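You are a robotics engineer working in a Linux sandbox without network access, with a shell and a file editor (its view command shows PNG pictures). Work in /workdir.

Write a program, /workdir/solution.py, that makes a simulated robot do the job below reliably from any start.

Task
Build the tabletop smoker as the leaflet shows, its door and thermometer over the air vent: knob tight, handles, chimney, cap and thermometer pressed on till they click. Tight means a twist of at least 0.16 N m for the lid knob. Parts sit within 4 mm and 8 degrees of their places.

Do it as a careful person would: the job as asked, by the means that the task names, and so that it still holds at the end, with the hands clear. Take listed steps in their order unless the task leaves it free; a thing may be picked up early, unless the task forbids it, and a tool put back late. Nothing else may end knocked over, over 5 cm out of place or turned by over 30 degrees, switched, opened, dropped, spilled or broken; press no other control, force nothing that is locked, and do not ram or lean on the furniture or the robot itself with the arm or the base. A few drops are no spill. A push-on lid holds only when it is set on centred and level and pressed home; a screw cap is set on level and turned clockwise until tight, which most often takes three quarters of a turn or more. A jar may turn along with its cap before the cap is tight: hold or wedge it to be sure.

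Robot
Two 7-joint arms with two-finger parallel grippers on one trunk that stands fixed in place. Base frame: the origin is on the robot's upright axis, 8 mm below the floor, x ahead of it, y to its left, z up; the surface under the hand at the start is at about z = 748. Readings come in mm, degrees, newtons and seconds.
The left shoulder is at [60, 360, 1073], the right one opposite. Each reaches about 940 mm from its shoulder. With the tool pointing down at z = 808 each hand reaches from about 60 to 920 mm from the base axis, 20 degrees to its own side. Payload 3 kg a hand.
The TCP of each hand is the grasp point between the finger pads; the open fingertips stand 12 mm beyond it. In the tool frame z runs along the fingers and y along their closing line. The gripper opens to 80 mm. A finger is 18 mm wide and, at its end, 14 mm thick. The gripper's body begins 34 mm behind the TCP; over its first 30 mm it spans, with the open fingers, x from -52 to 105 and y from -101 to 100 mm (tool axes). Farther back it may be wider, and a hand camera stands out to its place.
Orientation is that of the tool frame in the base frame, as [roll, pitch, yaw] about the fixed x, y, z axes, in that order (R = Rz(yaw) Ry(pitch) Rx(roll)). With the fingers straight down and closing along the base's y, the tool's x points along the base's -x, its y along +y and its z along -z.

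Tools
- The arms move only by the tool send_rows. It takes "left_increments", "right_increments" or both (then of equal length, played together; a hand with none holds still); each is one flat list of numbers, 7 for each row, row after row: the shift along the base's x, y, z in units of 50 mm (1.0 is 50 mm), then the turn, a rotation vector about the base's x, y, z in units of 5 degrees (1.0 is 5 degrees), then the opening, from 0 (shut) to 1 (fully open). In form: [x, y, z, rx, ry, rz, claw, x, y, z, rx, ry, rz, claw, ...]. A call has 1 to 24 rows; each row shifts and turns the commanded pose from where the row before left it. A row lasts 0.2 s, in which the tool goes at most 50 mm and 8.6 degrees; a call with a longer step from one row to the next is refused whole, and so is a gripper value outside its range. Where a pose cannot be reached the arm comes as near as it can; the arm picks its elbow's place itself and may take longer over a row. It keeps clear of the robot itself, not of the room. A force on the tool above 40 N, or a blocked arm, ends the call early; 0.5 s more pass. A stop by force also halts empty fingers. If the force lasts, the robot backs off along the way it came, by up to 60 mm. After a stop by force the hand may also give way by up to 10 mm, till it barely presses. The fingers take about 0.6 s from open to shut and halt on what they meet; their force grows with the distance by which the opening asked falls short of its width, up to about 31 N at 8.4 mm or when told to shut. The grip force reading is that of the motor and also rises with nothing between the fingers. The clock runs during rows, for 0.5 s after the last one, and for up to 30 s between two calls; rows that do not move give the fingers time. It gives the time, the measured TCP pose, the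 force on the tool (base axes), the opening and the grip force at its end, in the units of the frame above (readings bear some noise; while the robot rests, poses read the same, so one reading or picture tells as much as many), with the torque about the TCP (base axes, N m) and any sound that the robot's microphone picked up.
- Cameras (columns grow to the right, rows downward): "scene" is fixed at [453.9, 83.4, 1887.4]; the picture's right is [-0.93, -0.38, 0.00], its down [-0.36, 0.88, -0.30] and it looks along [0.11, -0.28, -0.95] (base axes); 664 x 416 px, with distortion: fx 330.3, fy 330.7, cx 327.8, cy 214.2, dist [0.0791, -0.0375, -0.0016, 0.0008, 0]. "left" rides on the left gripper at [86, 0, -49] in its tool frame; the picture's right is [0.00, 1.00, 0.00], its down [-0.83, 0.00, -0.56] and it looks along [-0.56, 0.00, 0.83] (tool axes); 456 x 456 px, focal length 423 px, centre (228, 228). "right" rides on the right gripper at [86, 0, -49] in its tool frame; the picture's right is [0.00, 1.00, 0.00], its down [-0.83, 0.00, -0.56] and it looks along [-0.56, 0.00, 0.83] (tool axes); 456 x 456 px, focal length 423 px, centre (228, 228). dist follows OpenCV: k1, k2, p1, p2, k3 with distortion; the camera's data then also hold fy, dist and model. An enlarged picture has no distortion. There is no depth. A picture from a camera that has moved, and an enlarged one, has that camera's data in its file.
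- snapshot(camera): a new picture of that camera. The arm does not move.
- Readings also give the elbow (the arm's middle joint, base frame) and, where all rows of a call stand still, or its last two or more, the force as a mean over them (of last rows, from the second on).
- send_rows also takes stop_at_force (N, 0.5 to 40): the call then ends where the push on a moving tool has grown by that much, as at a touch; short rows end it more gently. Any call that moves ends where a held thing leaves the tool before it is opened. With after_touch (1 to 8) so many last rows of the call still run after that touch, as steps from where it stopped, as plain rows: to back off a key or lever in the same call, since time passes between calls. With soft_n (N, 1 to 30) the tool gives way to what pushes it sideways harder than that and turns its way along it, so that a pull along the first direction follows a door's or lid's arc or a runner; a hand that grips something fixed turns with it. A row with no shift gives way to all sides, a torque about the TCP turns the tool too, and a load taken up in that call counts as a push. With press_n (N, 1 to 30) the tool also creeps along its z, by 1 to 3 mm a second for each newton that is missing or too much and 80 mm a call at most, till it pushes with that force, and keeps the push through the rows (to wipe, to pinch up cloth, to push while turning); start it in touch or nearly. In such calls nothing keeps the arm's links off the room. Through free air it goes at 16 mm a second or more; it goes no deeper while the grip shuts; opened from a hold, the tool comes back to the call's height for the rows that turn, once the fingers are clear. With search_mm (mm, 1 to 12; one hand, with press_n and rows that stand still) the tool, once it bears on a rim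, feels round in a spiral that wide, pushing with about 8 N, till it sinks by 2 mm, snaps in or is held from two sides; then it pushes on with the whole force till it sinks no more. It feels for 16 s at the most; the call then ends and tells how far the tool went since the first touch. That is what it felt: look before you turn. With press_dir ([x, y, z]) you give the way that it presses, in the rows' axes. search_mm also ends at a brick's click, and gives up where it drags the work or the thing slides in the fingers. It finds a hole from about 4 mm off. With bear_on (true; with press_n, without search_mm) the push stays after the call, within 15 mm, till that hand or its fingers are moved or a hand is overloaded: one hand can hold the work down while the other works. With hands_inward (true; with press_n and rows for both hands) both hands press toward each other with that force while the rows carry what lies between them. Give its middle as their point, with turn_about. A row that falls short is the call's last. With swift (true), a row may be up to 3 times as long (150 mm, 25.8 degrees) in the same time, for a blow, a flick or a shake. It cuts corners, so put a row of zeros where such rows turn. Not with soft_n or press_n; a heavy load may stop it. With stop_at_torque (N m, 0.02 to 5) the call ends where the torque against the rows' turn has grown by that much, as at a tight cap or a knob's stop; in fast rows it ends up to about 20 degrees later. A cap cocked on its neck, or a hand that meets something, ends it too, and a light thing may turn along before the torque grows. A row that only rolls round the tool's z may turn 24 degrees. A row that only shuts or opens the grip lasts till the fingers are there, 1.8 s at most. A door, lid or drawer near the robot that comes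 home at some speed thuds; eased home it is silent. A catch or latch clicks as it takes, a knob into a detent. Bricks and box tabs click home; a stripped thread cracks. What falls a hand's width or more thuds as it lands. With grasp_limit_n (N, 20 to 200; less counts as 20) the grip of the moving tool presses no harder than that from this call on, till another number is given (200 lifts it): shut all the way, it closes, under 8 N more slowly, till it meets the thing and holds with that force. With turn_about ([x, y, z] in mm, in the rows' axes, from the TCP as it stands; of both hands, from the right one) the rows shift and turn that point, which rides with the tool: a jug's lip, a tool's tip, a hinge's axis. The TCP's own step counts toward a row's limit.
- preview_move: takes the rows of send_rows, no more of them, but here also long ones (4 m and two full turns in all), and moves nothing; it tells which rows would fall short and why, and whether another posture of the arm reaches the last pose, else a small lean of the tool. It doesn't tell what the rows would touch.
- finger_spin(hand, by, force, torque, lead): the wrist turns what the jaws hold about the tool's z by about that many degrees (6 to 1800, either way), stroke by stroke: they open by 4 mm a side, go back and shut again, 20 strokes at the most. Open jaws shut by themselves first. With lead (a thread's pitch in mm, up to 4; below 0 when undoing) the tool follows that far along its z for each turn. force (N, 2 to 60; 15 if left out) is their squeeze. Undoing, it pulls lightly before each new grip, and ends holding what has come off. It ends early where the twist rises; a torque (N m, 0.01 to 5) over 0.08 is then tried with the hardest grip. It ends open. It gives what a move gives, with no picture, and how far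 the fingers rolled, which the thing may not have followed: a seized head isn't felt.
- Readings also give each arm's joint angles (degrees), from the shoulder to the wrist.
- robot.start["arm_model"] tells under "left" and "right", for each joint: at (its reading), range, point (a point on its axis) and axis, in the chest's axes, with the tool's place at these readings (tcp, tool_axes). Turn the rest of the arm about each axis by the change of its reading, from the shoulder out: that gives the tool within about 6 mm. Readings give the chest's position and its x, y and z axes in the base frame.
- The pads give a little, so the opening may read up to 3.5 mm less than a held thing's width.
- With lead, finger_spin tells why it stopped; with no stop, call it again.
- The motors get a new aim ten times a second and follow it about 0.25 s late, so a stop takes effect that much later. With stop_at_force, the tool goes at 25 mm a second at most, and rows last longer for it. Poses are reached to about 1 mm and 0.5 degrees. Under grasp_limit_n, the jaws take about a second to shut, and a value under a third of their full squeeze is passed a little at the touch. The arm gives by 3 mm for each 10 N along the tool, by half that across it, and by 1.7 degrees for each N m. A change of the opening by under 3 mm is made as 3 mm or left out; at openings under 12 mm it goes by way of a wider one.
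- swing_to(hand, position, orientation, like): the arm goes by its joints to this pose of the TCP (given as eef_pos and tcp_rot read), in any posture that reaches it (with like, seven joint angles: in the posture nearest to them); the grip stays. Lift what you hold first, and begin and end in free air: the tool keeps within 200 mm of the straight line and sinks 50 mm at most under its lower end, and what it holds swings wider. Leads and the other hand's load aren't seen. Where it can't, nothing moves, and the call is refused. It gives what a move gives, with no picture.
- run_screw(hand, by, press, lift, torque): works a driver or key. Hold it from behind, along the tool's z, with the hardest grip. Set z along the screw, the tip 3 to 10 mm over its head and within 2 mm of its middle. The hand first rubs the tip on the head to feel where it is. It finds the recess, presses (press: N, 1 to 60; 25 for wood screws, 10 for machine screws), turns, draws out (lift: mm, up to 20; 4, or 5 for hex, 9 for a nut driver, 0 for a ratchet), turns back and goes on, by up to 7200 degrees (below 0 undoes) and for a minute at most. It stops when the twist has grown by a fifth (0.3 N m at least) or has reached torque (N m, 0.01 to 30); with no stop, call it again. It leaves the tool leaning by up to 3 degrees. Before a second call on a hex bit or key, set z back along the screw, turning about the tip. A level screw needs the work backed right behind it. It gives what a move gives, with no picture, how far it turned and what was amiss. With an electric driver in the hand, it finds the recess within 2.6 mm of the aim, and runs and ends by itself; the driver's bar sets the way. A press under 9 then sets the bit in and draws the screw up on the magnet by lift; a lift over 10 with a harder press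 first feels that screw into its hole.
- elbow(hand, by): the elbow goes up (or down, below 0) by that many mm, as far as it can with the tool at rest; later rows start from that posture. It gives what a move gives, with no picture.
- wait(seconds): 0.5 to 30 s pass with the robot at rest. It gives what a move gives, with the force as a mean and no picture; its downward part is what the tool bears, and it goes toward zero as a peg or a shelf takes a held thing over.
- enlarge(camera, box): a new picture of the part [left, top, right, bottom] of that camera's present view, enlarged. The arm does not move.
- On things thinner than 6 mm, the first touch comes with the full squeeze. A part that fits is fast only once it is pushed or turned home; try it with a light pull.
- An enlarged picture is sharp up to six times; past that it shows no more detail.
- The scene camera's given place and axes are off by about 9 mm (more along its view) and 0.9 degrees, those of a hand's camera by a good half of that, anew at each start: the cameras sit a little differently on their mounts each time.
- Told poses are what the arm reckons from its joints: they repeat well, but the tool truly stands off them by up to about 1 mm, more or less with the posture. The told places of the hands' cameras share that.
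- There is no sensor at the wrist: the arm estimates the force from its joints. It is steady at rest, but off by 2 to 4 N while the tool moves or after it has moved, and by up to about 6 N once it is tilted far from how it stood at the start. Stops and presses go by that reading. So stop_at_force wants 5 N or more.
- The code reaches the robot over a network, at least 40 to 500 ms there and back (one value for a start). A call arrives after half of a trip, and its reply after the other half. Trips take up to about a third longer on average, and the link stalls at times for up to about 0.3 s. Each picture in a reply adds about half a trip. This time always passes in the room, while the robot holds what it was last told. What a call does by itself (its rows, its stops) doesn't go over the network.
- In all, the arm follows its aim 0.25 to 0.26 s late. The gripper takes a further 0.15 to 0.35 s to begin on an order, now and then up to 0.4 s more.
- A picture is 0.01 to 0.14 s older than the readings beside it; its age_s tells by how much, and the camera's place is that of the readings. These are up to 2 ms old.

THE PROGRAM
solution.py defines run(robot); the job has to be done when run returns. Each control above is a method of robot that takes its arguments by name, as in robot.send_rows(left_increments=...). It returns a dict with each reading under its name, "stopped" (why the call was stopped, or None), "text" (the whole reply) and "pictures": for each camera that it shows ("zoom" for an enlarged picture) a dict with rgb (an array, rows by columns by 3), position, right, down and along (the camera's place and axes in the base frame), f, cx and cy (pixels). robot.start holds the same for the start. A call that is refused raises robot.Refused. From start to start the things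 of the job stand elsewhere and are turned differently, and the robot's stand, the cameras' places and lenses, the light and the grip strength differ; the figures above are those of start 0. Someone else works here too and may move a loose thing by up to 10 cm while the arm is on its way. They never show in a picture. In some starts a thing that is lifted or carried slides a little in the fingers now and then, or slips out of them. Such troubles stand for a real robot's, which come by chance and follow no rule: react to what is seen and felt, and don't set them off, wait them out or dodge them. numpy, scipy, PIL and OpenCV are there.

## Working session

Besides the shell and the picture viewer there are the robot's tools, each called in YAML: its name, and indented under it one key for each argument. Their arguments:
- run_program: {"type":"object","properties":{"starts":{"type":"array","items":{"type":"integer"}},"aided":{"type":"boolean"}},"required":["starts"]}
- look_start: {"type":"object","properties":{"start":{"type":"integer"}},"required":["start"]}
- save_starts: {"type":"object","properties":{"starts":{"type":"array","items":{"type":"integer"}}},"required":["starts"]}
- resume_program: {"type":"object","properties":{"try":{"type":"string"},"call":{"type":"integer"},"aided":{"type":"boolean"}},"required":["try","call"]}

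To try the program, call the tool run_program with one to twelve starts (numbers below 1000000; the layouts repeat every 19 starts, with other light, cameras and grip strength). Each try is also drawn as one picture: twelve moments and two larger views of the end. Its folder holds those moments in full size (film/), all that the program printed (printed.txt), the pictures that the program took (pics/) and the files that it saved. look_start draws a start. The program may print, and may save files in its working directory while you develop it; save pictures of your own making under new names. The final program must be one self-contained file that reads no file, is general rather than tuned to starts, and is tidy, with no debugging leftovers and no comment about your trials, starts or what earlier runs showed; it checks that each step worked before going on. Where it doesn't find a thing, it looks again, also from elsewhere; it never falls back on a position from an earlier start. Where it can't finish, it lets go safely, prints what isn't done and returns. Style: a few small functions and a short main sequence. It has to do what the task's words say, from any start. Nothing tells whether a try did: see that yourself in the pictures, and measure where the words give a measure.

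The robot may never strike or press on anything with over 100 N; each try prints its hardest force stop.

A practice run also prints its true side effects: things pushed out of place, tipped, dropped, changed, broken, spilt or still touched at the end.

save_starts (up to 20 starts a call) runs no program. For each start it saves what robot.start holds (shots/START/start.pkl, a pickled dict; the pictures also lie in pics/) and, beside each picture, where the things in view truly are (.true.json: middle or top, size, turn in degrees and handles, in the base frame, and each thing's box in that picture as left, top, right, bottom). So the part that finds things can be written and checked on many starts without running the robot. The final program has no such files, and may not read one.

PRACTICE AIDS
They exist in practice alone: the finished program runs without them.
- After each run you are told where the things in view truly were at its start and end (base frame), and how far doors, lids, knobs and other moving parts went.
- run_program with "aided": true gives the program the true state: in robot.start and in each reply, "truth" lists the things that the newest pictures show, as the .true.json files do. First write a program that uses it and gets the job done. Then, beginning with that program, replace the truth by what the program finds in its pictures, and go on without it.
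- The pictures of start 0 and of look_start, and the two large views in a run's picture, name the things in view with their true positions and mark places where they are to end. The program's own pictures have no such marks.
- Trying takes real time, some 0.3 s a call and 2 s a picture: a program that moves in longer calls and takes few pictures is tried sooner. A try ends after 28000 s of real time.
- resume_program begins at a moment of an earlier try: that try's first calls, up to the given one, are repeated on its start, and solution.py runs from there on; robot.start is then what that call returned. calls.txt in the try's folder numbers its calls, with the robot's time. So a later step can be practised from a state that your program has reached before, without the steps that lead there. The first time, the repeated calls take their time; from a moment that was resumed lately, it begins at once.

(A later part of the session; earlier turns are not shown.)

run_program:
  starts: [1,12,7,2,4,6,14,9]
  aided: true

```text
start 1: the program ran to its end; ended at 5106 s after 2567 calls; force stops 0; side effects: none; picture: runs/024_start1/film.png
truly, at the start (base frame, mm): fire bowl middle [725.0, 56.0, 797.0], turned -79.0 degrees; charcoal basket middle [524.0, 192.0, 768.0], turned -79.0 degrees; hickory chunk middle [523.0, 85.0, 765.0], turned -79.0 degrees; smoker barrel middle [689.0, 309.0, 813.0], turned -79.0 degrees; fire door middle [574.0, -198.0, 791.0], turned -79.0 degrees; water pan middle [648.0, -340.0, 779.0], turned -79.0 degrees; cooking grate middle [534.0, 417.0, 760.0], turned -55.0 degrees; smoker lid middle [783.0, -162.0, 782.0], turned -79.0 degrees; side handle middle [896.0, -315.0, 770.0], turned -104.0 degrees;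 side handle middle [884.0, -364.0, 770.0], turned -104.0 degrees; lid knob middle [831.0, -423.0, 764.0], turned 33.0 degrees; chimney middle [552.0, -68.0, 787.0], turned -79.0 degrees; chimney cap middle [562.0, -124.0, 771.0], turned -79.0 degrees; lid thermometer middle [541.0, -8.0, 783.0], turned -79.0 degrees; parts stand middle [560.0, -112.0, 770.0], turned -79.0 degrees
truly, at the end (base frame, mm): fire bowl middle [726.0, 56.0, 797.0], turned -80.0 degrees; smoker barrel middle [717.0, 56.0, 901.0], turned -80.0 degrees; fire door middle [627.0, 40.0, 893.0], turned -80.0 degrees; smoker lid middle [722.0, 58.0, 994.0], turned -78.0 degrees; side handle middle [703.0, 168.0, 944.0], turned -80.0 degrees; side handle middle [742.0, -54.0, 944.0], turned -80.0 degrees; lid knob middle [722.0, 58.0, 1033.0], turned 60.0 degrees; chimney middle [766.0, 68.0, 1045.0], turned -62.0 degrees; chimney cap middle [510.0, 165.0, 761.0], turned -176.0 degrees; lid thermometer middle [678.0, 49.0, 1013.0], turned -29.0 degrees

start 12: the program ran to its end; ended at 2937 s after 1433 calls; force stops 0; side effects: none; picture: runs/024_start12/film.png
truly, at the start (base frame, mm): fire bowl middle [729.0, 30.0, 785.0], turned -72.0 degrees; charcoal basket middle [513.0, 140.0, 756.0], turned -72.0 degrees; hickory chunk middle [482.0, 18.0, 753.0], turned 86.0 degrees; smoker barrel middle [663.0, 277.0, 801.0], turned -72.0 degrees; fire door middle [610.0, -241.0, 779.0], turned -72.0 degrees; water pan middle [693.0, -387.0, 767.0], turned 50.0 degrees; cooking grate middle [472.0, 352.0, 748.0], turned -62.0 degrees; smoker lid middle [813.0, -179.0, 770.0], turned -72.0 degrees; side handle middle [899.0, -338.0, 758.0], turned -62.0 degrees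; side handle middle [922.0, -383.0, 758.0], turned -62.0 degrees; lid knob middle [830.0, -456.0, 752.0], turned -177.0 degrees; chimney middle [572.0, -114.0, 775.0], turned -72.0 degrees; chimney cap middle [589.0, -168.0, 759.0], turned -72.0 degrees; lid thermometer middle [555.0, -56.0, 771.0], turned -72.0 degrees; parts stand middle [586.0, -157.0, 758.0], turned -72.0 degrees; hopper middle [391.0, 542.0, 772.0], turned -72.0 degrees
truly, at the end (base frame, mm): fire bowl middle [729.0, 30.0, 785.0], turned -72.0 degrees; smoker barrel middle [721.0, 27.0, 889.0], turned -73.0 degrees; fire door middle [635.0, 0.0, 881.0], turned 107.0 degrees; smoker lid middle [727.0, 28.0, 982.0], turned -73.0 degrees; side handle middle [694.0, 136.0, 932.0], turned -73.0 degrees; side handle middle [760.0, -80.0, 932.0], turned -73.0 degrees; lid knob middle [387.0, 292.0, 750.0], turned 120.0 degrees; chimney middle [770.0, 42.0, 1034.0], turned -117.0 degrees; chimney cap middle [770.0, 42.0, 1068.0], turned -76.0 degrees; lid thermometer middle [684.0, 14.0, 1002.0], turned -56.0 degrees; hopper middle [388.0, 531.0, 772.0], turned -70.0 degrees; skin spout middle [534.0, 569.0, 785.0], turned 96.0 degrees; cone screen middle [498.0, 684.0, 786.0], turned 81.0 degrees

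start 7: the program ran to its end; ended at 2664 s after 1312 calls; force stops 0; side effects: none; picture: runs/024_start7/film.png
truly, at the start (base frame, mm): fire bowl middle [747.0, -75.0, 800.0], turned -79.0 degrees; charcoal basket middle [551.0, 7.0, 771.0], turned -53.0 degrees; hickory chunk middle [518.0, -89.0, 768.0], turned -139.0 degrees; smoker barrel middle [847.0, 209.0, 816.0], turned -54.0 degrees; fire door middle [598.0, -331.0, 794.0], turned -79.0 degrees; water pan middle [778.0, -607.0, 782.0], turned -48.0 degrees; cooking grate middle [529.0, 274.0, 763.0], turned -69.0 degrees; smoker lid middle [812.0, -300.0, 785.0], turned -67.0 degrees; side handle middle [910.0, -408.0, 772.0], turned -69.0 degrees; side handle middle [927.0, -455.0, 772.0], turned -69.0 degrees; lid knob middle [675.0, -409.0, 767.0], turned 37.0 degrees; chimney middle [575.0, -200.0, 790.0], turned -79.0 degrees; chimney cap middle [586.0, -256.0, 774.0], turned -79.0 degrees; lid thermometer middle [564.0, -141.0, 786.0], turned -79.0 degrees; parts stand middle [583.0, -245.0, 773.0], turned -79.0 degrees
truly, at the end (base frame, mm): fire bowl middle [747.0, -75.0, 800.0], turned -79.0 degrees; smoker barrel middle [740.0, -79.0, 904.0], turned -79.0 degrees; fire door middle [650.0, -95.0, 896.0], turned -79.0 degrees; smoker lid middle [745.0, -77.0, 997.0], turned -84.0 degrees; side handle middle [724.0, 33.0, 947.0], turned -79.0 degrees; side handle middle [572.0, 20.0, 765.0], turned 120.0 degrees; lid knob middle [675.0, -409.0, 767.0], turned 37.0 degrees; chimney middle [575.0, -200.0, 790.0], turned -79.0 degrees; chimney cap middle [586.0, -256.0, 774.0], turned -79.0 degrees; lid thermometer middle [564.0, -141.0, 786.0], turned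 -79.0 degrees; hopper middle [470.0, 472.0, 787.0], turned -79.0 degrees; pulp bowl middle [433.0, 638.0, 775.0], turned -79.0 degrees; cone screen middle [593.0, 600.0, 801.0], turned 74.0 degrees

start 2: the program ran to its end; ended at 7662 s after 3445 calls; force stops 1, the hardest at 40 N; side effects: mill hopper tipped; mill hopper was pushed out of place; picture: runs/024_start2/film.png
truly, at the start (base frame, mm): fire bowl middle [739.0, 35.0, 795.0], turned -62.0 degrees; charcoal basket middle [519.0, 130.0, 766.0], turned -83.0 degrees; hickory chunk middle [487.0, -3.0, 763.0], turned -160.0 degrees; smoker barrel middle [679.0, 260.0, 811.0], turned -78.0 degrees; fire door middle [577.0, -250.0, 789.0], turned -78.0 degrees; water pan middle [661.0, -397.0, 777.0], turned -77.0 degrees; cooking grate middle [497.0, 354.0, 758.0], turned -68.0 degrees; smoker lid middle [792.0, -196.0, 780.0], turned -53.0 degrees; side handle middle [898.0, -354.0, 768.0], turned -106.0 degrees; side handle middle [885.0, -402.0, 768.0], turned -106.0 degrees; lid knob middle [949.0, -452.0, 762.0], turned 66.0 degrees; chimney middle [551.0, -120.0, 785.0], turned -78.0 degrees; chimney cap middle [563.0, -176.0, 769.0], turned -78.0 degrees; lid thermometer middle [539.0, -61.0, 781.0], turned -78.0 degrees; parts stand middle [560.0, -164.0, 768.0], turned -78.0 degrees; hopper middle [434.0, 550.0, 782.0], turned -78.0 degrees
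truly, at the end (base frame, mm): fire bowl middle [742.0, 35.0, 795.0], turned -62.0 degrees; smoker barrel middle [736.0, 29.0, 899.0], turned -47.0 degrees; fire door middle [670.0, -32.0, 891.0], turned -47.0 degrees; smoker lid middle [742.0, 34.0, 992.0], turned 14.0 degrees; side handle middle [663.0, 116.0, 942.0], turned -47.0 degrees; side handle middle [817.0, -49.0, 942.0], turned -47.0 degrees; lid knob middle [742.0, 34.0, 1030.0], turned 91.0 degrees; chimney middle [787.0, 24.0, 1043.0], turned -49.0 degrees; chimney cap middle [691.0, 58.0, 1027.0], turned -15.0 degrees; lid thermometer middle [697.0, 26.0, 1024.0], turned -22.0 degrees; hopper middle [422.0, 536.0, 782.0], turned -62.0 degrees; cone screen middle [555.0, 681.0, 796.0], turned 75.0 degrees; skin spout middle [580.0, 563.0, 795.0], turned 90.0 degrees

start 4: the program ran to its end; ended at 3303 s after 1627 calls; force stops 0; side effects: none; picture: runs/024_start4/film.png
truly, at the start (base frame, mm): fire bowl middle [753.0, 32.0, 782.0], turned -81.0 degrees; charcoal basket middle [554.0, 167.0, 754.0], turned -86.0 degrees; hickory chunk middle [517.0, 25.0, 751.0], turned 19.0 degrees; smoker barrel middle [724.0, 286.0, 799.0], turned -81.0 degrees; fire door middle [597.0, -219.0, 777.0], turned -81.0 degrees; water pan middle [764.0, -495.0, 765.0], turned 131.0 degrees; cooking grate middle [545.0, 388.0, 746.0], turned -71.0 degrees; smoker lid middle [806.0, -187.0, 768.0], turned -81.0 degrees; side handle middle [870.0, -324.0, 755.0], turned -68.0 degrees; side handle middle [889.0, -370.0, 755.0], turned -68.0 degrees; chimney middle [577.0, -88.0, 773.0], turned -81.0 degrees; chimney cap middle [586.0, -144.0, 757.0], turned -81.0 degrees; lid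 thermometer middle [568.0, -28.0, 769.0], turned -81.0 degrees; parts stand middle [584.0, -132.0, 756.0], turned -81.0 degrees; skin spout middle [639.0, 594.0, 783.0], turned 88.0 degrees; hopper middle [493.0, 587.0, 770.0], turned -81.0 degrees
truly, at the end (base frame, mm): fire bowl middle [753.0, 32.0, 782.0], turned -80.0 degrees; smoker barrel middle [749.0, 27.0, 887.0], turned -16.0 degrees; fire door middle [723.0, -60.0, 879.0], turned -16.0 degrees; smoker lid middle [757.0, 31.0, 984.0], turned -86.0 degrees; side handle middle [642.0, 63.0, 929.0], turned -16.0 degrees; side handle middle [859.0, 2.0, 929.0], turned -14.0 degrees; lid knob middle [753.0, 32.0, 1022.0], turned -93.0 degrees; chimney middle [796.0, 36.0, 1040.0], turned -86.0 degrees; chimney cap middle [792.0, 37.0, 1074.0], turned -83.0 degrees; lid thermometer middle [710.0, 28.0, 998.0], turned -76.0 degrees; hopper middle [484.0, 584.0, 770.0], turned -85.0 degrees

start 6: the program ran to its end; ended at 2971 s after 1441 calls; force stops 0; side effects: none; picture: runs/024_start6/film.png
truly, at the start (base frame, mm): fire bowl middle [726.0, -34.0, 794.0], turned -62.0 degrees; charcoal basket middle [578.0, 114.0, 765.0], turned -51.0 degrees; hickory chunk middle [509.0, 10.0, 762.0], turned -63.0 degrees; smoker barrel middle [823.0, 218.0, 810.0], turned -66.0 degrees; fire door middle [642.0, -291.0, 788.0], turned -66.0 degrees; water pan middle [743.0, -522.0, 776.0], turned 50.0 degrees; cooking grate middle [512.0, 315.0, 757.0], turned -68.0 degrees; smoker lid middle [798.0, -253.0, 779.0], turned -72.0 degrees; side handle middle [925.0, -408.0, 767.0], turned -91.0 degrees; side handle middle [925.0, -458.0, 767.0], turned -91.0 degrees; lid knob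 middle [729.0, -346.0, 761.0], turned -46.0 degrees; chimney middle [590.0, -169.0, 784.0], turned -66.0 degrees; chimney cap middle [613.0, -221.0, 768.0], turned -66.0 degrees; lid thermometer middle [567.0, -113.0, 780.0], turned -66.0 degrees; parts stand middle [608.0, -210.0, 767.0], turned -66.0 degrees; skin spout middle [594.0, 525.0, 794.0], turned 91.0 degrees
truly, at the end (base frame, mm): fire bowl middle [727.0, -34.0, 794.0], turned -62.0 degrees; smoker barrel middle [720.0, -37.0, 898.0], turned -61.0 degrees; fire door middle [640.0, -81.0, 890.0], turned -61.0 degrees; smoker lid middle [724.0, -33.0, 991.0], turned -60.0 degrees; side handle middle [671.0, 65.0, 941.0], turned -62.0 degrees; side handle middle [779.0, -133.0, 941.0], turned -62.0 degrees; lid knob middle [724.0, -33.0, 1029.0], turned -6.0 degrees; chimney middle [763.0, -11.0, 1042.0], turned -89.0 degrees; chimney cap middle [1025.0, -377.0, 760.0], turned 69.0 degrees; lid thermometer middle [684.0, -56.0, 1011.0], turned -16.0 degrees; hopper middle [457.0, 518.0, 781.0], turned -71.0 degrees; pulp bowl middle [408.0, 676.0, 769.0], turned -78.0 degrees; cone screen middle [568.0, 642.0, 795.0], turned 76.0 degrees

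start 14: the program ran to its end; ended at 1563 s after 810 calls; force stops 0; side effects: none; picture: runs/024_start14/film.png
truly, at the start (base frame, mm): fire bowl middle [682.0, -287.0, 792.0], turned -118.0 degrees; charcoal basket middle [688.0, -65.0, 763.0], turned -129.0 degrees; hickory chunk middle [553.0, -140.0, 760.0], turned -91.0 degrees; smoker barrel middle [899.0, -136.0, 808.0], turned -94.0 degrees; fire door middle [406.0, -392.0, 786.0], turned -118.0 degrees; water pan middle [381.0, -555.0, 774.0], turned -104.0 degrees; cooking grate middle [732.0, 122.0, 755.0], turned -108.0 degrees; smoker lid middle [589.0, -493.0, 777.0], turned -113.0 degrees; side handle middle [580.0, -693.0, 765.0], turned -117.0 degrees; side handle middle [557.0, -738.0, 765.0], turned -117.0 degrees; lid knob middle [466.0, -701.0, 759.0], turned 28.0 degrees; chimney middle [470.0, -276.0, 782.0], turned -118.0 degrees; chimney cap middle [443.0, -326.0, 766.0], turned -118.0 degrees; lid thermometer middle [498.0, -223.0, 778.0], turned -118.0 degrees; parts stand middle [448.0, -316.0, 765.0], turned -118.0 degrees; handle rest middle [569.0, -716.0, 752.0], turned -117.0 degrees
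truly, at the end (base frame, mm): fire bowl middle [683.0, -287.0, 792.0], turned -118.0 degrees; smoker barrel middle [675.0, -281.0, 896.0], turned -118.0 degrees; fire door middle [595.0, -238.0, 888.0], turned -118.0 degrees; water pan middle [680.0, -283.0, 901.0], turned -73.0 degrees; smoker lid middle [679.0, -283.0, 989.0], turned -116.0 degrees; side handle middle [733.0, -184.0, 939.0], turned -118.0 degrees; side handle middle [627.0, -384.0, 939.0], turned -118.0 degrees; lid knob middle [679.0, -283.0, 1028.0], turned 78.0 degrees; chimney middle [720.0, -302.0, 1041.0], turned -132.0 degrees; chimney cap middle [720.0, -302.0, 1075.0], turned -116.0 degrees; lid thermometer middle [638.0, -263.0, 1009.0], turned -102.0 degrees

start 9: the program ran to its end; ended at 5069 s after 2813 calls; force stops 0; side effects: smoker gauge on the floor; smoker gauge broken; picture: runs/024_start9/film.png
truly, at the start (base frame, mm): fire bowl middle [699.0, 137.0, 794.0], turned -73.0 degrees; charcoal basket middle [501.0, 248.0, 766.0], turned -79.0 degrees; hickory chunk middle [501.0, 79.0, 763.0], turned 54.0 degrees; smoker barrel middle [807.0, 378.0, 811.0], turned -69.0 degrees; fire door middle [651.0, -146.0, 789.0], turned -54.0 degrees; water pan middle [736.0, -378.0, 777.0], turned 138.0 degrees; cooking grate middle [443.0, 461.0, 758.0], turned -63.0 degrees; smoker lid middle [782.0, -73.0, 780.0], turned -73.0 degrees; side handle middle [876.0, -208.0, 767.0], turned -73.0 degrees; side handle middle [890.0, -256.0, 767.0], turned -73.0 degrees; lid knob middle [816.0, -292.0, 762.0], turned 144.0 degrees; chimney middle [575.0, -37.0, 785.0], turned -54.0 degrees; chimney cap middle [608.0, -84.0, 769.0], turned -54.0 degrees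; lid thermometer middle [541.0, 12.0, 781.0], turned -54.0 degrees; hopper middle [363.0, 650.0, 782.0], turned -73.0 degrees
truly, at the end (base frame, mm): fire bowl middle [701.0, 137.0, 794.0], turned -73.0 degrees; smoker barrel middle [694.0, 135.0, 899.0], turned -67.0 degrees; fire door middle [610.0, 101.0, 891.0], turned -67.0 degrees; smoker lid middle [699.0, 138.0, 992.0], turned -50.0 degrees; side handle middle [656.0, 241.0, 941.0], turned -67.0 degrees; side handle middle [742.0, 33.0, 941.0], turned -67.0 degrees; lid knob middle [699.0, 138.0, 1030.0], turned -165.0 degrees; chimney middle [741.0, 144.0, 1043.0], turned -63.0 degrees; chimney cap middle [741.0, 144.0, 1077.0], turned -36.0 degrees; lid thermometer middle [582.0, -979.0, 31.0], turned -9.0 degrees; hopper middle [363.0, 650.0, 782.0], turned -73.0 degrees; skin spout middle [507.0, 677.0, 795.0], turned 96.0 degrees
```

```bash
cd /workdir && ls && cat rep.sh seg.sh && wc -l src/*.py
```

```text
ba.py
cal.pkl
cal0.pkl
dd.py
dev.py
devpatch.py
drops.pkl
e1.py
ed.py
ff.py
hl.py
lay.py
lu.py
m0.pkl
m1.py
mk.py
mkinj.py
mont.py
mv.py
pd.py
pics
pl.py
ref.pkl
rep.sh
runs
seg.sh
sf.py
sh.py
shots
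solution.py
src
src_020
src_022
src_024
st.py
start0
sv.py
t1.py
t10.py
t2.py
t3.py
t4.py
t5.py
t6.py
t7.py
t8.py
t9.py
tk.py
tri.py
tune.py
vt.py
w0.pkl
x_drop.py
x_inj.py
x_skip.py
#!/bin/bash
# rep.sh RUN : brief report
for d in runs/$1*; do echo "## ${d#runs/} $(grep -o 'END.*' $d/out.txt) probes: $(awk '/== /{if(n>1)printf "%s=%d ",p,n; p=$3$4; sub("real","",p); n=0} /feel insert/{n++} END{if(n>1)printf "%s=%d",p,n}' $d/out.txt)"
grep -E "PRINT|CRASH|Error|EVENT" $d/out.txt | grep -v -E "heard: snap$|torque against|twist" | sed 's/stops so far.*//; s/Not done.*//' | grep -v -E "EVENT [^ ]* (stopped in row [0-9]+ *)?$" | cut -c1-${2:-200} | head -${3:-12}; done
#!/bin/bash
# seg.sh RUN_start PART [regex] [maxbytes]
awk -v p="== $2" '/ == /{on=index($0,p)>0} on' runs/$1/out.txt | grep -E "${3:-.}" | grep -v EVENT | sed "s/{'stop_at_force': 6}//; s/Tz [-0-9.]* //; s/  */ /g; s/-0\. /0 /g; s/\. / /g; s/\[ /[/g" | cut -c1-170 | head -c ${4:-4000}
  215 src/a_geometry.py
   76 src/b_shapes.py
  326 src/c_vision.py
  173 src/d_arm.py
   85 src/e_parts.py
  284 src/f_bench.py
  298 src/g_steps.py
 1457 total
```

```bash
cd /workdir && cat src/g_steps.py
```

```text
# ---------------------------------------------------------------- bringing a part to its seat

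NUDGES = [np.eye(4)] + [about(at, frame(radius)) for radius in (1.3, 2.6) for at in around(0, 120, 240, 60, 180, 300)]


def feel(arm, goal, pace=2.5):
    """Goes toward the goal till the hand meets something. Gives the way that is left."""
    left = np.inf
    while True:
        stopped = arm.follow(goal, pace=pace, stop_at_force=6)
        before, left = left, norm(goal[:3, 3] - arm.pose[:3, 3])
        if not stopped or left < 4 or left > before - 1.5:
            return left


def reach(arm, goal):
    """Goes to a goal that should be free."""
    if feel(arm, goal, pace=4.5) > 4:
        raise Trouble(f"something is in the way of the {arm.name} hand")
    arm.aim(goal)


def descend(bench, pose, *held, load=None):
    """Travels over the loose things and feels its way down between them."""
    bench.arm.travel(raised(pose, max(0, bench.table + TALLEST + 20 - pose[2, 3])), bench.skyline(*held), load)
    reach(bench.arm, pose)


def is_holding(grasp):
    return grasp.arm.opening == 0 and abs(grasp.arm.width - grasp.grip.width) < min(4, 0.75 * grasp.grip.width)


def let_go(arm, opening):
    if arm.push > 6:
        arm.stay(4, press_n=2, press_dir=DOWNWARD)
    arm.jaws(opening)
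    arm.move(arm.pose @ BACK, pace=8)


def take(bench, part, grasp):
    arm, body = grasp.arm, bench.things[part.name]
    side_view = bench.inspect(part.name, heading(body.pose @ grasp.hold) - 60 * arm.side)
    arm.opening = grasp.grip.opening
    descend(bench, body.pose @ grasp.hold @ BACK)
    bench.locate(part.name, [side_view, arm.shoot()], LEANING if part.shape.radius < 50 else STANDING)
    arm.aim(body.pose @ grasp.hold @ BACK)
    reach(arm, body.pose @ grasp.hold)
    arm.jaws(0)
    if not is_holding(grasp):
        raise Trouble(f"the fingers did not close on the {part.name}")
    arm.move(raised(arm.pose, 35), pace=7)


def line_up(bench, part, grasp, host_view):
    """Finds, with both hands' cameras, how the part lies between the pads and where its host is."""
    arm, watcher = grasp.arm, bench.partner(grasp.arm)
    body, host, own = bench.things[part.name], bench.things[part.host], arm.shoot()
    body.pose = arm.pose @ inv(grasp.hold)
    fit(host, [host_view, own], STANDING, bench.others(part.host))
    across, anchor = watcher.shoot(body), watcher.shoot(host)
    for shot in (across, anchor):
        shot.blockers += arm.bodies(arm.pose, arm.width)[:2]
    if bench.is_gone(part.host, [anchor]):
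        raise Trouble(f"the {part.host} is not where it was expected", part.host)
    seen = match(host, [anchor], SHIFTED, bench.others(part.host))[1]
    across.told = frame(*host.middle - seen.middle) @ across.told
    body.pose = match(body, [own, across], HELD, bench.others(part.name), arm.pose @ frame(z=3))[1].pose
    grasp.hold = inv(body.pose) @ arm.pose


def insert(bench, part, grasp, host_view):
    def over(height, nudge=np.eye(4)):
        return nudge @ raised(bench.things[part.host].pose @ grasp.goal @ grasp.hold, height)

    arm = grasp.arm
    arm.travel(over(part.headroom), bench.skyline(part.name), Body(part.shape, inv(grasp.hold)))
    bench.put(part.name, arm.pose @ inv(grasp.hold))
    bench.point(bench.partner(arm), part.name, heading(arm.pose) + 90, 400, 30, period=180)
    for count, nudge in enumerate(NUDGES):
        if count in (0, 1, 7):
            reach(arm, over(part.headroom))
            line_up(bench, part, grasp, host_view)
            arm.aim(over(part.headroom))
        reach(arm, over(part.depth + 5, nudge))
        feel(arm, over(-2, nudge))
        height = arm.pose[2, 3] - over(0)[2, 3]
        if height < (3 if part.fastening == "loose" else max(part.depth / 2, part.depth - 10)):
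            return
    raise Trouble(f"the {part.name} does not go into its seat")


def set_down(bench, part, grasp, pose):
    bench.partner(grasp.arm).park(bench.skyline())
    descend(bench, raised(pose @ grasp.hold, 50), part.name, load=Body(part.shape, inv(grasp.hold)))
    feel(grasp.arm, raised(pose @ grasp.hold, -2))
    bench.put(part.name, pose)


@contextlib.contextmanager
def holding(bench, part, grasp):
    """Has the part in the hand for a while; after a trouble it is set back where it was."""
    origin = None
    try:
        take(bench, part, grasp)
        origin = bench.things[part.name].pose
        yield
    except Trouble:
        bench.failures.append(grasp.arm.pose)
        if origin is not None and is_holding(grasp):
            set_down(bench, part, grasp, origin)
        raise
    finally:
        let_go(grasp.arm, np.clip(grasp.arm.width + 4, grasp.grip.release, 80))
        bench.partner(grasp.arm).park(bench.skyline())


def bring(bench, part):
    """Sets the part into its seat."""
    origin, grasp = bench.things[part.name].pose, choose_grasp(bench, part)
    bench.use(grasp.arm)
    if not grasp.direct:
        with holding(bench, part, grasp):
            set_down(bench, part, grasp, bench.things[part.host].pose @ grasp.goal)
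        raise Trouble(f"the {part.name} had to be set down for another grasp")
    host_view = bench.face(part.host)
    with holding(bench, part, grasp):
        insert(bench, part, grasp, host_view)
        bench.put(part.name, bench.seat(part))
        if part.fastening == "press":
            press(bench, (12, 18, 24, 24), CLICKING.index(part) + 1)
    if not part.tumbles:
        bench.vacated.append(frame(*origin[:2, 3], bench.table))


# ---------------------------------------------------------------- fastening

def press(bench, forces, clicks):
    """Presses down ever harder till so many parts have clicked."""
    for force in forces:
        if bench.clicks < clicks:
            bench.arm.stay(8, press_n=force, press_dir=DOWNWARD)


def push_on(bench, part, clicks):
    """Presses on the part's top with shut fingers."""
    body, others = Body(part.shape, bench.seat(part)), bench.others(part.name)
    poses = [(tilt, body.pose @ tool_pose([0, 0, part.shape.bounds.high[2] + 4], yaw, tilt) @ frame(z=-12))
             for yaw in range(0, 360, 90) for tilt in range(-24, 25, 6)]
    options = [(arm.strain(raised(pose, 30)) + abs(tilt) / 3 + 5 * (arm is not bench.arm), (arm, pose))
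               for arm in bench.arms for tilt, pose in poses]
    choice = cheapest(options, lambda option: risk(*option, 0, 0, body, others))[1]
    if choice is not None:
        arm, pose = choice
        bench.use(arm)
        arm.opening = 0
        descend(bench, raised(pose, 30))
        feel(arm, raised(pose, -5), pace=1.5)
        press(bench, (12, 18, 24, 30, 30, 30), clicks)
        let_go(arm, 0)


def click_home(bench, part):
    """Makes sure that this part has clicked, and that none before it has popped out."""
    clicks = CLICKING.index(part) + 1
    for other in reversed(CLICKING[:clicks]):
        if bench.clicks < clicks:
            push_on(bench, other, clicks)
    if bench.clicks < clicks:
        raise Trouble(f"the {part.name} did not click")


def widest_stroke(bench):
    """The arm that can turn the knob farthest in one grip, and its poses from first to last."""
    head, options = apply(bench.things["lid"].pose, np.array([0, 0, 81.5])), []
    for arm, tilt in itertools.product(bench.arms, (0, 3, 6, 10)):
        middle = arm.polar(tool_pose(head, 0))[1] - 45 * arm.side
        poses = [tool_pose(head, middle + spin, tilt) for spin in range(140, -141, -20)]
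        for fine, run in itertools.groupby(poses, lambda pose: arm.strain(pose) < np.inf):
            run = list(run)
            options.append((fine * len(run) / (3 + tilt), (arm, run)))
    return ranked(options)[0][1]


@contextlib.contextmanager
def at_knob(bench, arm, pose):
    """Has the open hand around the knob for a while."""
    bench.use(arm)
    arm.opening = 60
    arm.travel(pose @ BACK, bench.skyline())
    try:
        reach(arm, pose)
        yield
    finally:
        let_go(arm, 60)


def grip_knob(arm):
    arm.jaws(0)
    if abs(arm.width - 30) > 4:
        raise Trouble("the fingers did not close on the knob")


def turn_knob(arm, poses):
    """One stroke, bearing down so that the lid stays. Gives its angle and whether the knob stopped it."""
    bear = dict(press_n=20, press_dir=DOWNWARD, bear_on=True)
    arm.move(*arm.leg(arm.polar(arm.pose), arm.polar(poses[0])))
    arm.aim(poses[0])
    grip_knob(arm)
    arm.stay(4, **bear)
    stopped = arm.send(np.tile([0, 0, 0, 0, 0, -20 / 7], (7 * len(poses) - 7, 1)), stop_at_torque=0.35, **bear)
    arm.stay(4, press_n=2, press_dir=DOWNWARD)
    arm.jaws(60)
    return arm.polar(poses[0])[3] - arm.polar(arm.pose)[3], "torque" in (stopped or "")


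def tighten(bench):
    """Turns the knob till it holds against fresh grips, the more of them the sooner it stops."""
    bench.face("lid")
    (arm, poses), turned, stops = widest_stroke(bench), 0, 0
    with at_knob(bench, arm, poses[0]):
        while stops < (2 if turned > 3 * 360 else 4):
            if turned > 8 * 360:
                raise Trouble("the knob does not get tight")
            angle, held = turn_knob(arm, poses)
            turned, stops = turned + angle, held * (1 + stops * (angle < 45))


def square_lid(bench):
    """Turns the lid by its tight knob till its front is over the vent."""
    for _ in range(4):
        bench.face("lid")
        off = wrap(yaw_of(bench.things["bowl"].pose) - yaw_of(bench.things["lid"].pose))
        if abs(off) < 2.5:
            return
        arm, poses = widest_stroke(bench)
        pose = poses[len(poses) // 2]
        turned = about(frame(*pose[:3, 3]), frame(yaw=off)) @ pose
        with at_knob(bench, arm, pose):
            grip_knob(arm)
            arm.move(raised(pose, 3), raised(turned, 3), turned, pace=1)
        bench.put("lid", bench.things["lid"].pose @ frame(yaw=off))
    raise Trouble("the lid does not stay over the vent")


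# ---------------------------------------------------------------- the job

def check_seat(bench, part):
    shots, body = [bench.face(part.name), bench.arm.shoot()], bench.things[part.name]
    upright = frame(*body.pose[:3, 3], yaw=yaw_of(body.pose))
    bench.locate(part.host, shots[1:])
    bench.locate(part.name, shots[:1], COCKED)
    if not bench.is_seated(part):
        raise Trouble(f"the {part.name} does not sit right")
    bench.put(part.name, upright)


def fit_part(bench, part):
    if not bench.is_seated(part):
        bring(bench, part)
    bench.carriers[part.name] = part.host
    if part in CLICKING:
        click_home(bench, part)
    elif part.fastening == "screw":
        tighten(bench)
        square_lid(bench)
    else:
        check_seat(bench, part)


def install(bench, part):
    """Fits a part; after a trouble it looks around and tries again."""
    doubtful, bench.failures = {part.host, part.name} & bench.lost, []
    for _ in range(7):
        try:
            for name in doubtful:
                bench.review(name)
            return fit_part(bench, part)
        except Trouble as trouble:
            print(f"{part.name}: {trouble}")
            doubtful = {trouble.about or part.name}
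    raise Trouble(f"the {part.name} could not be fitted")


def run(robot):
    bench, to_do = Bench(robot), list(PARTS)
    try:
        bench.survey()
        while to_do:
            install(bench, to_do[0])
            to_do.pop(0)
        print("The smoker is built.")
    except (Trouble, robot.Refused) as trouble:
        print(f"Stopped: {trouble}. Not done: {', '.join(part.name for part in to_do)}.")
    for arm in (bench.partner(bench.arm), bench.arm):
        with contextlib.suppress(Trouble, robot.Refused):
            arm.park(bench.skyline())
```

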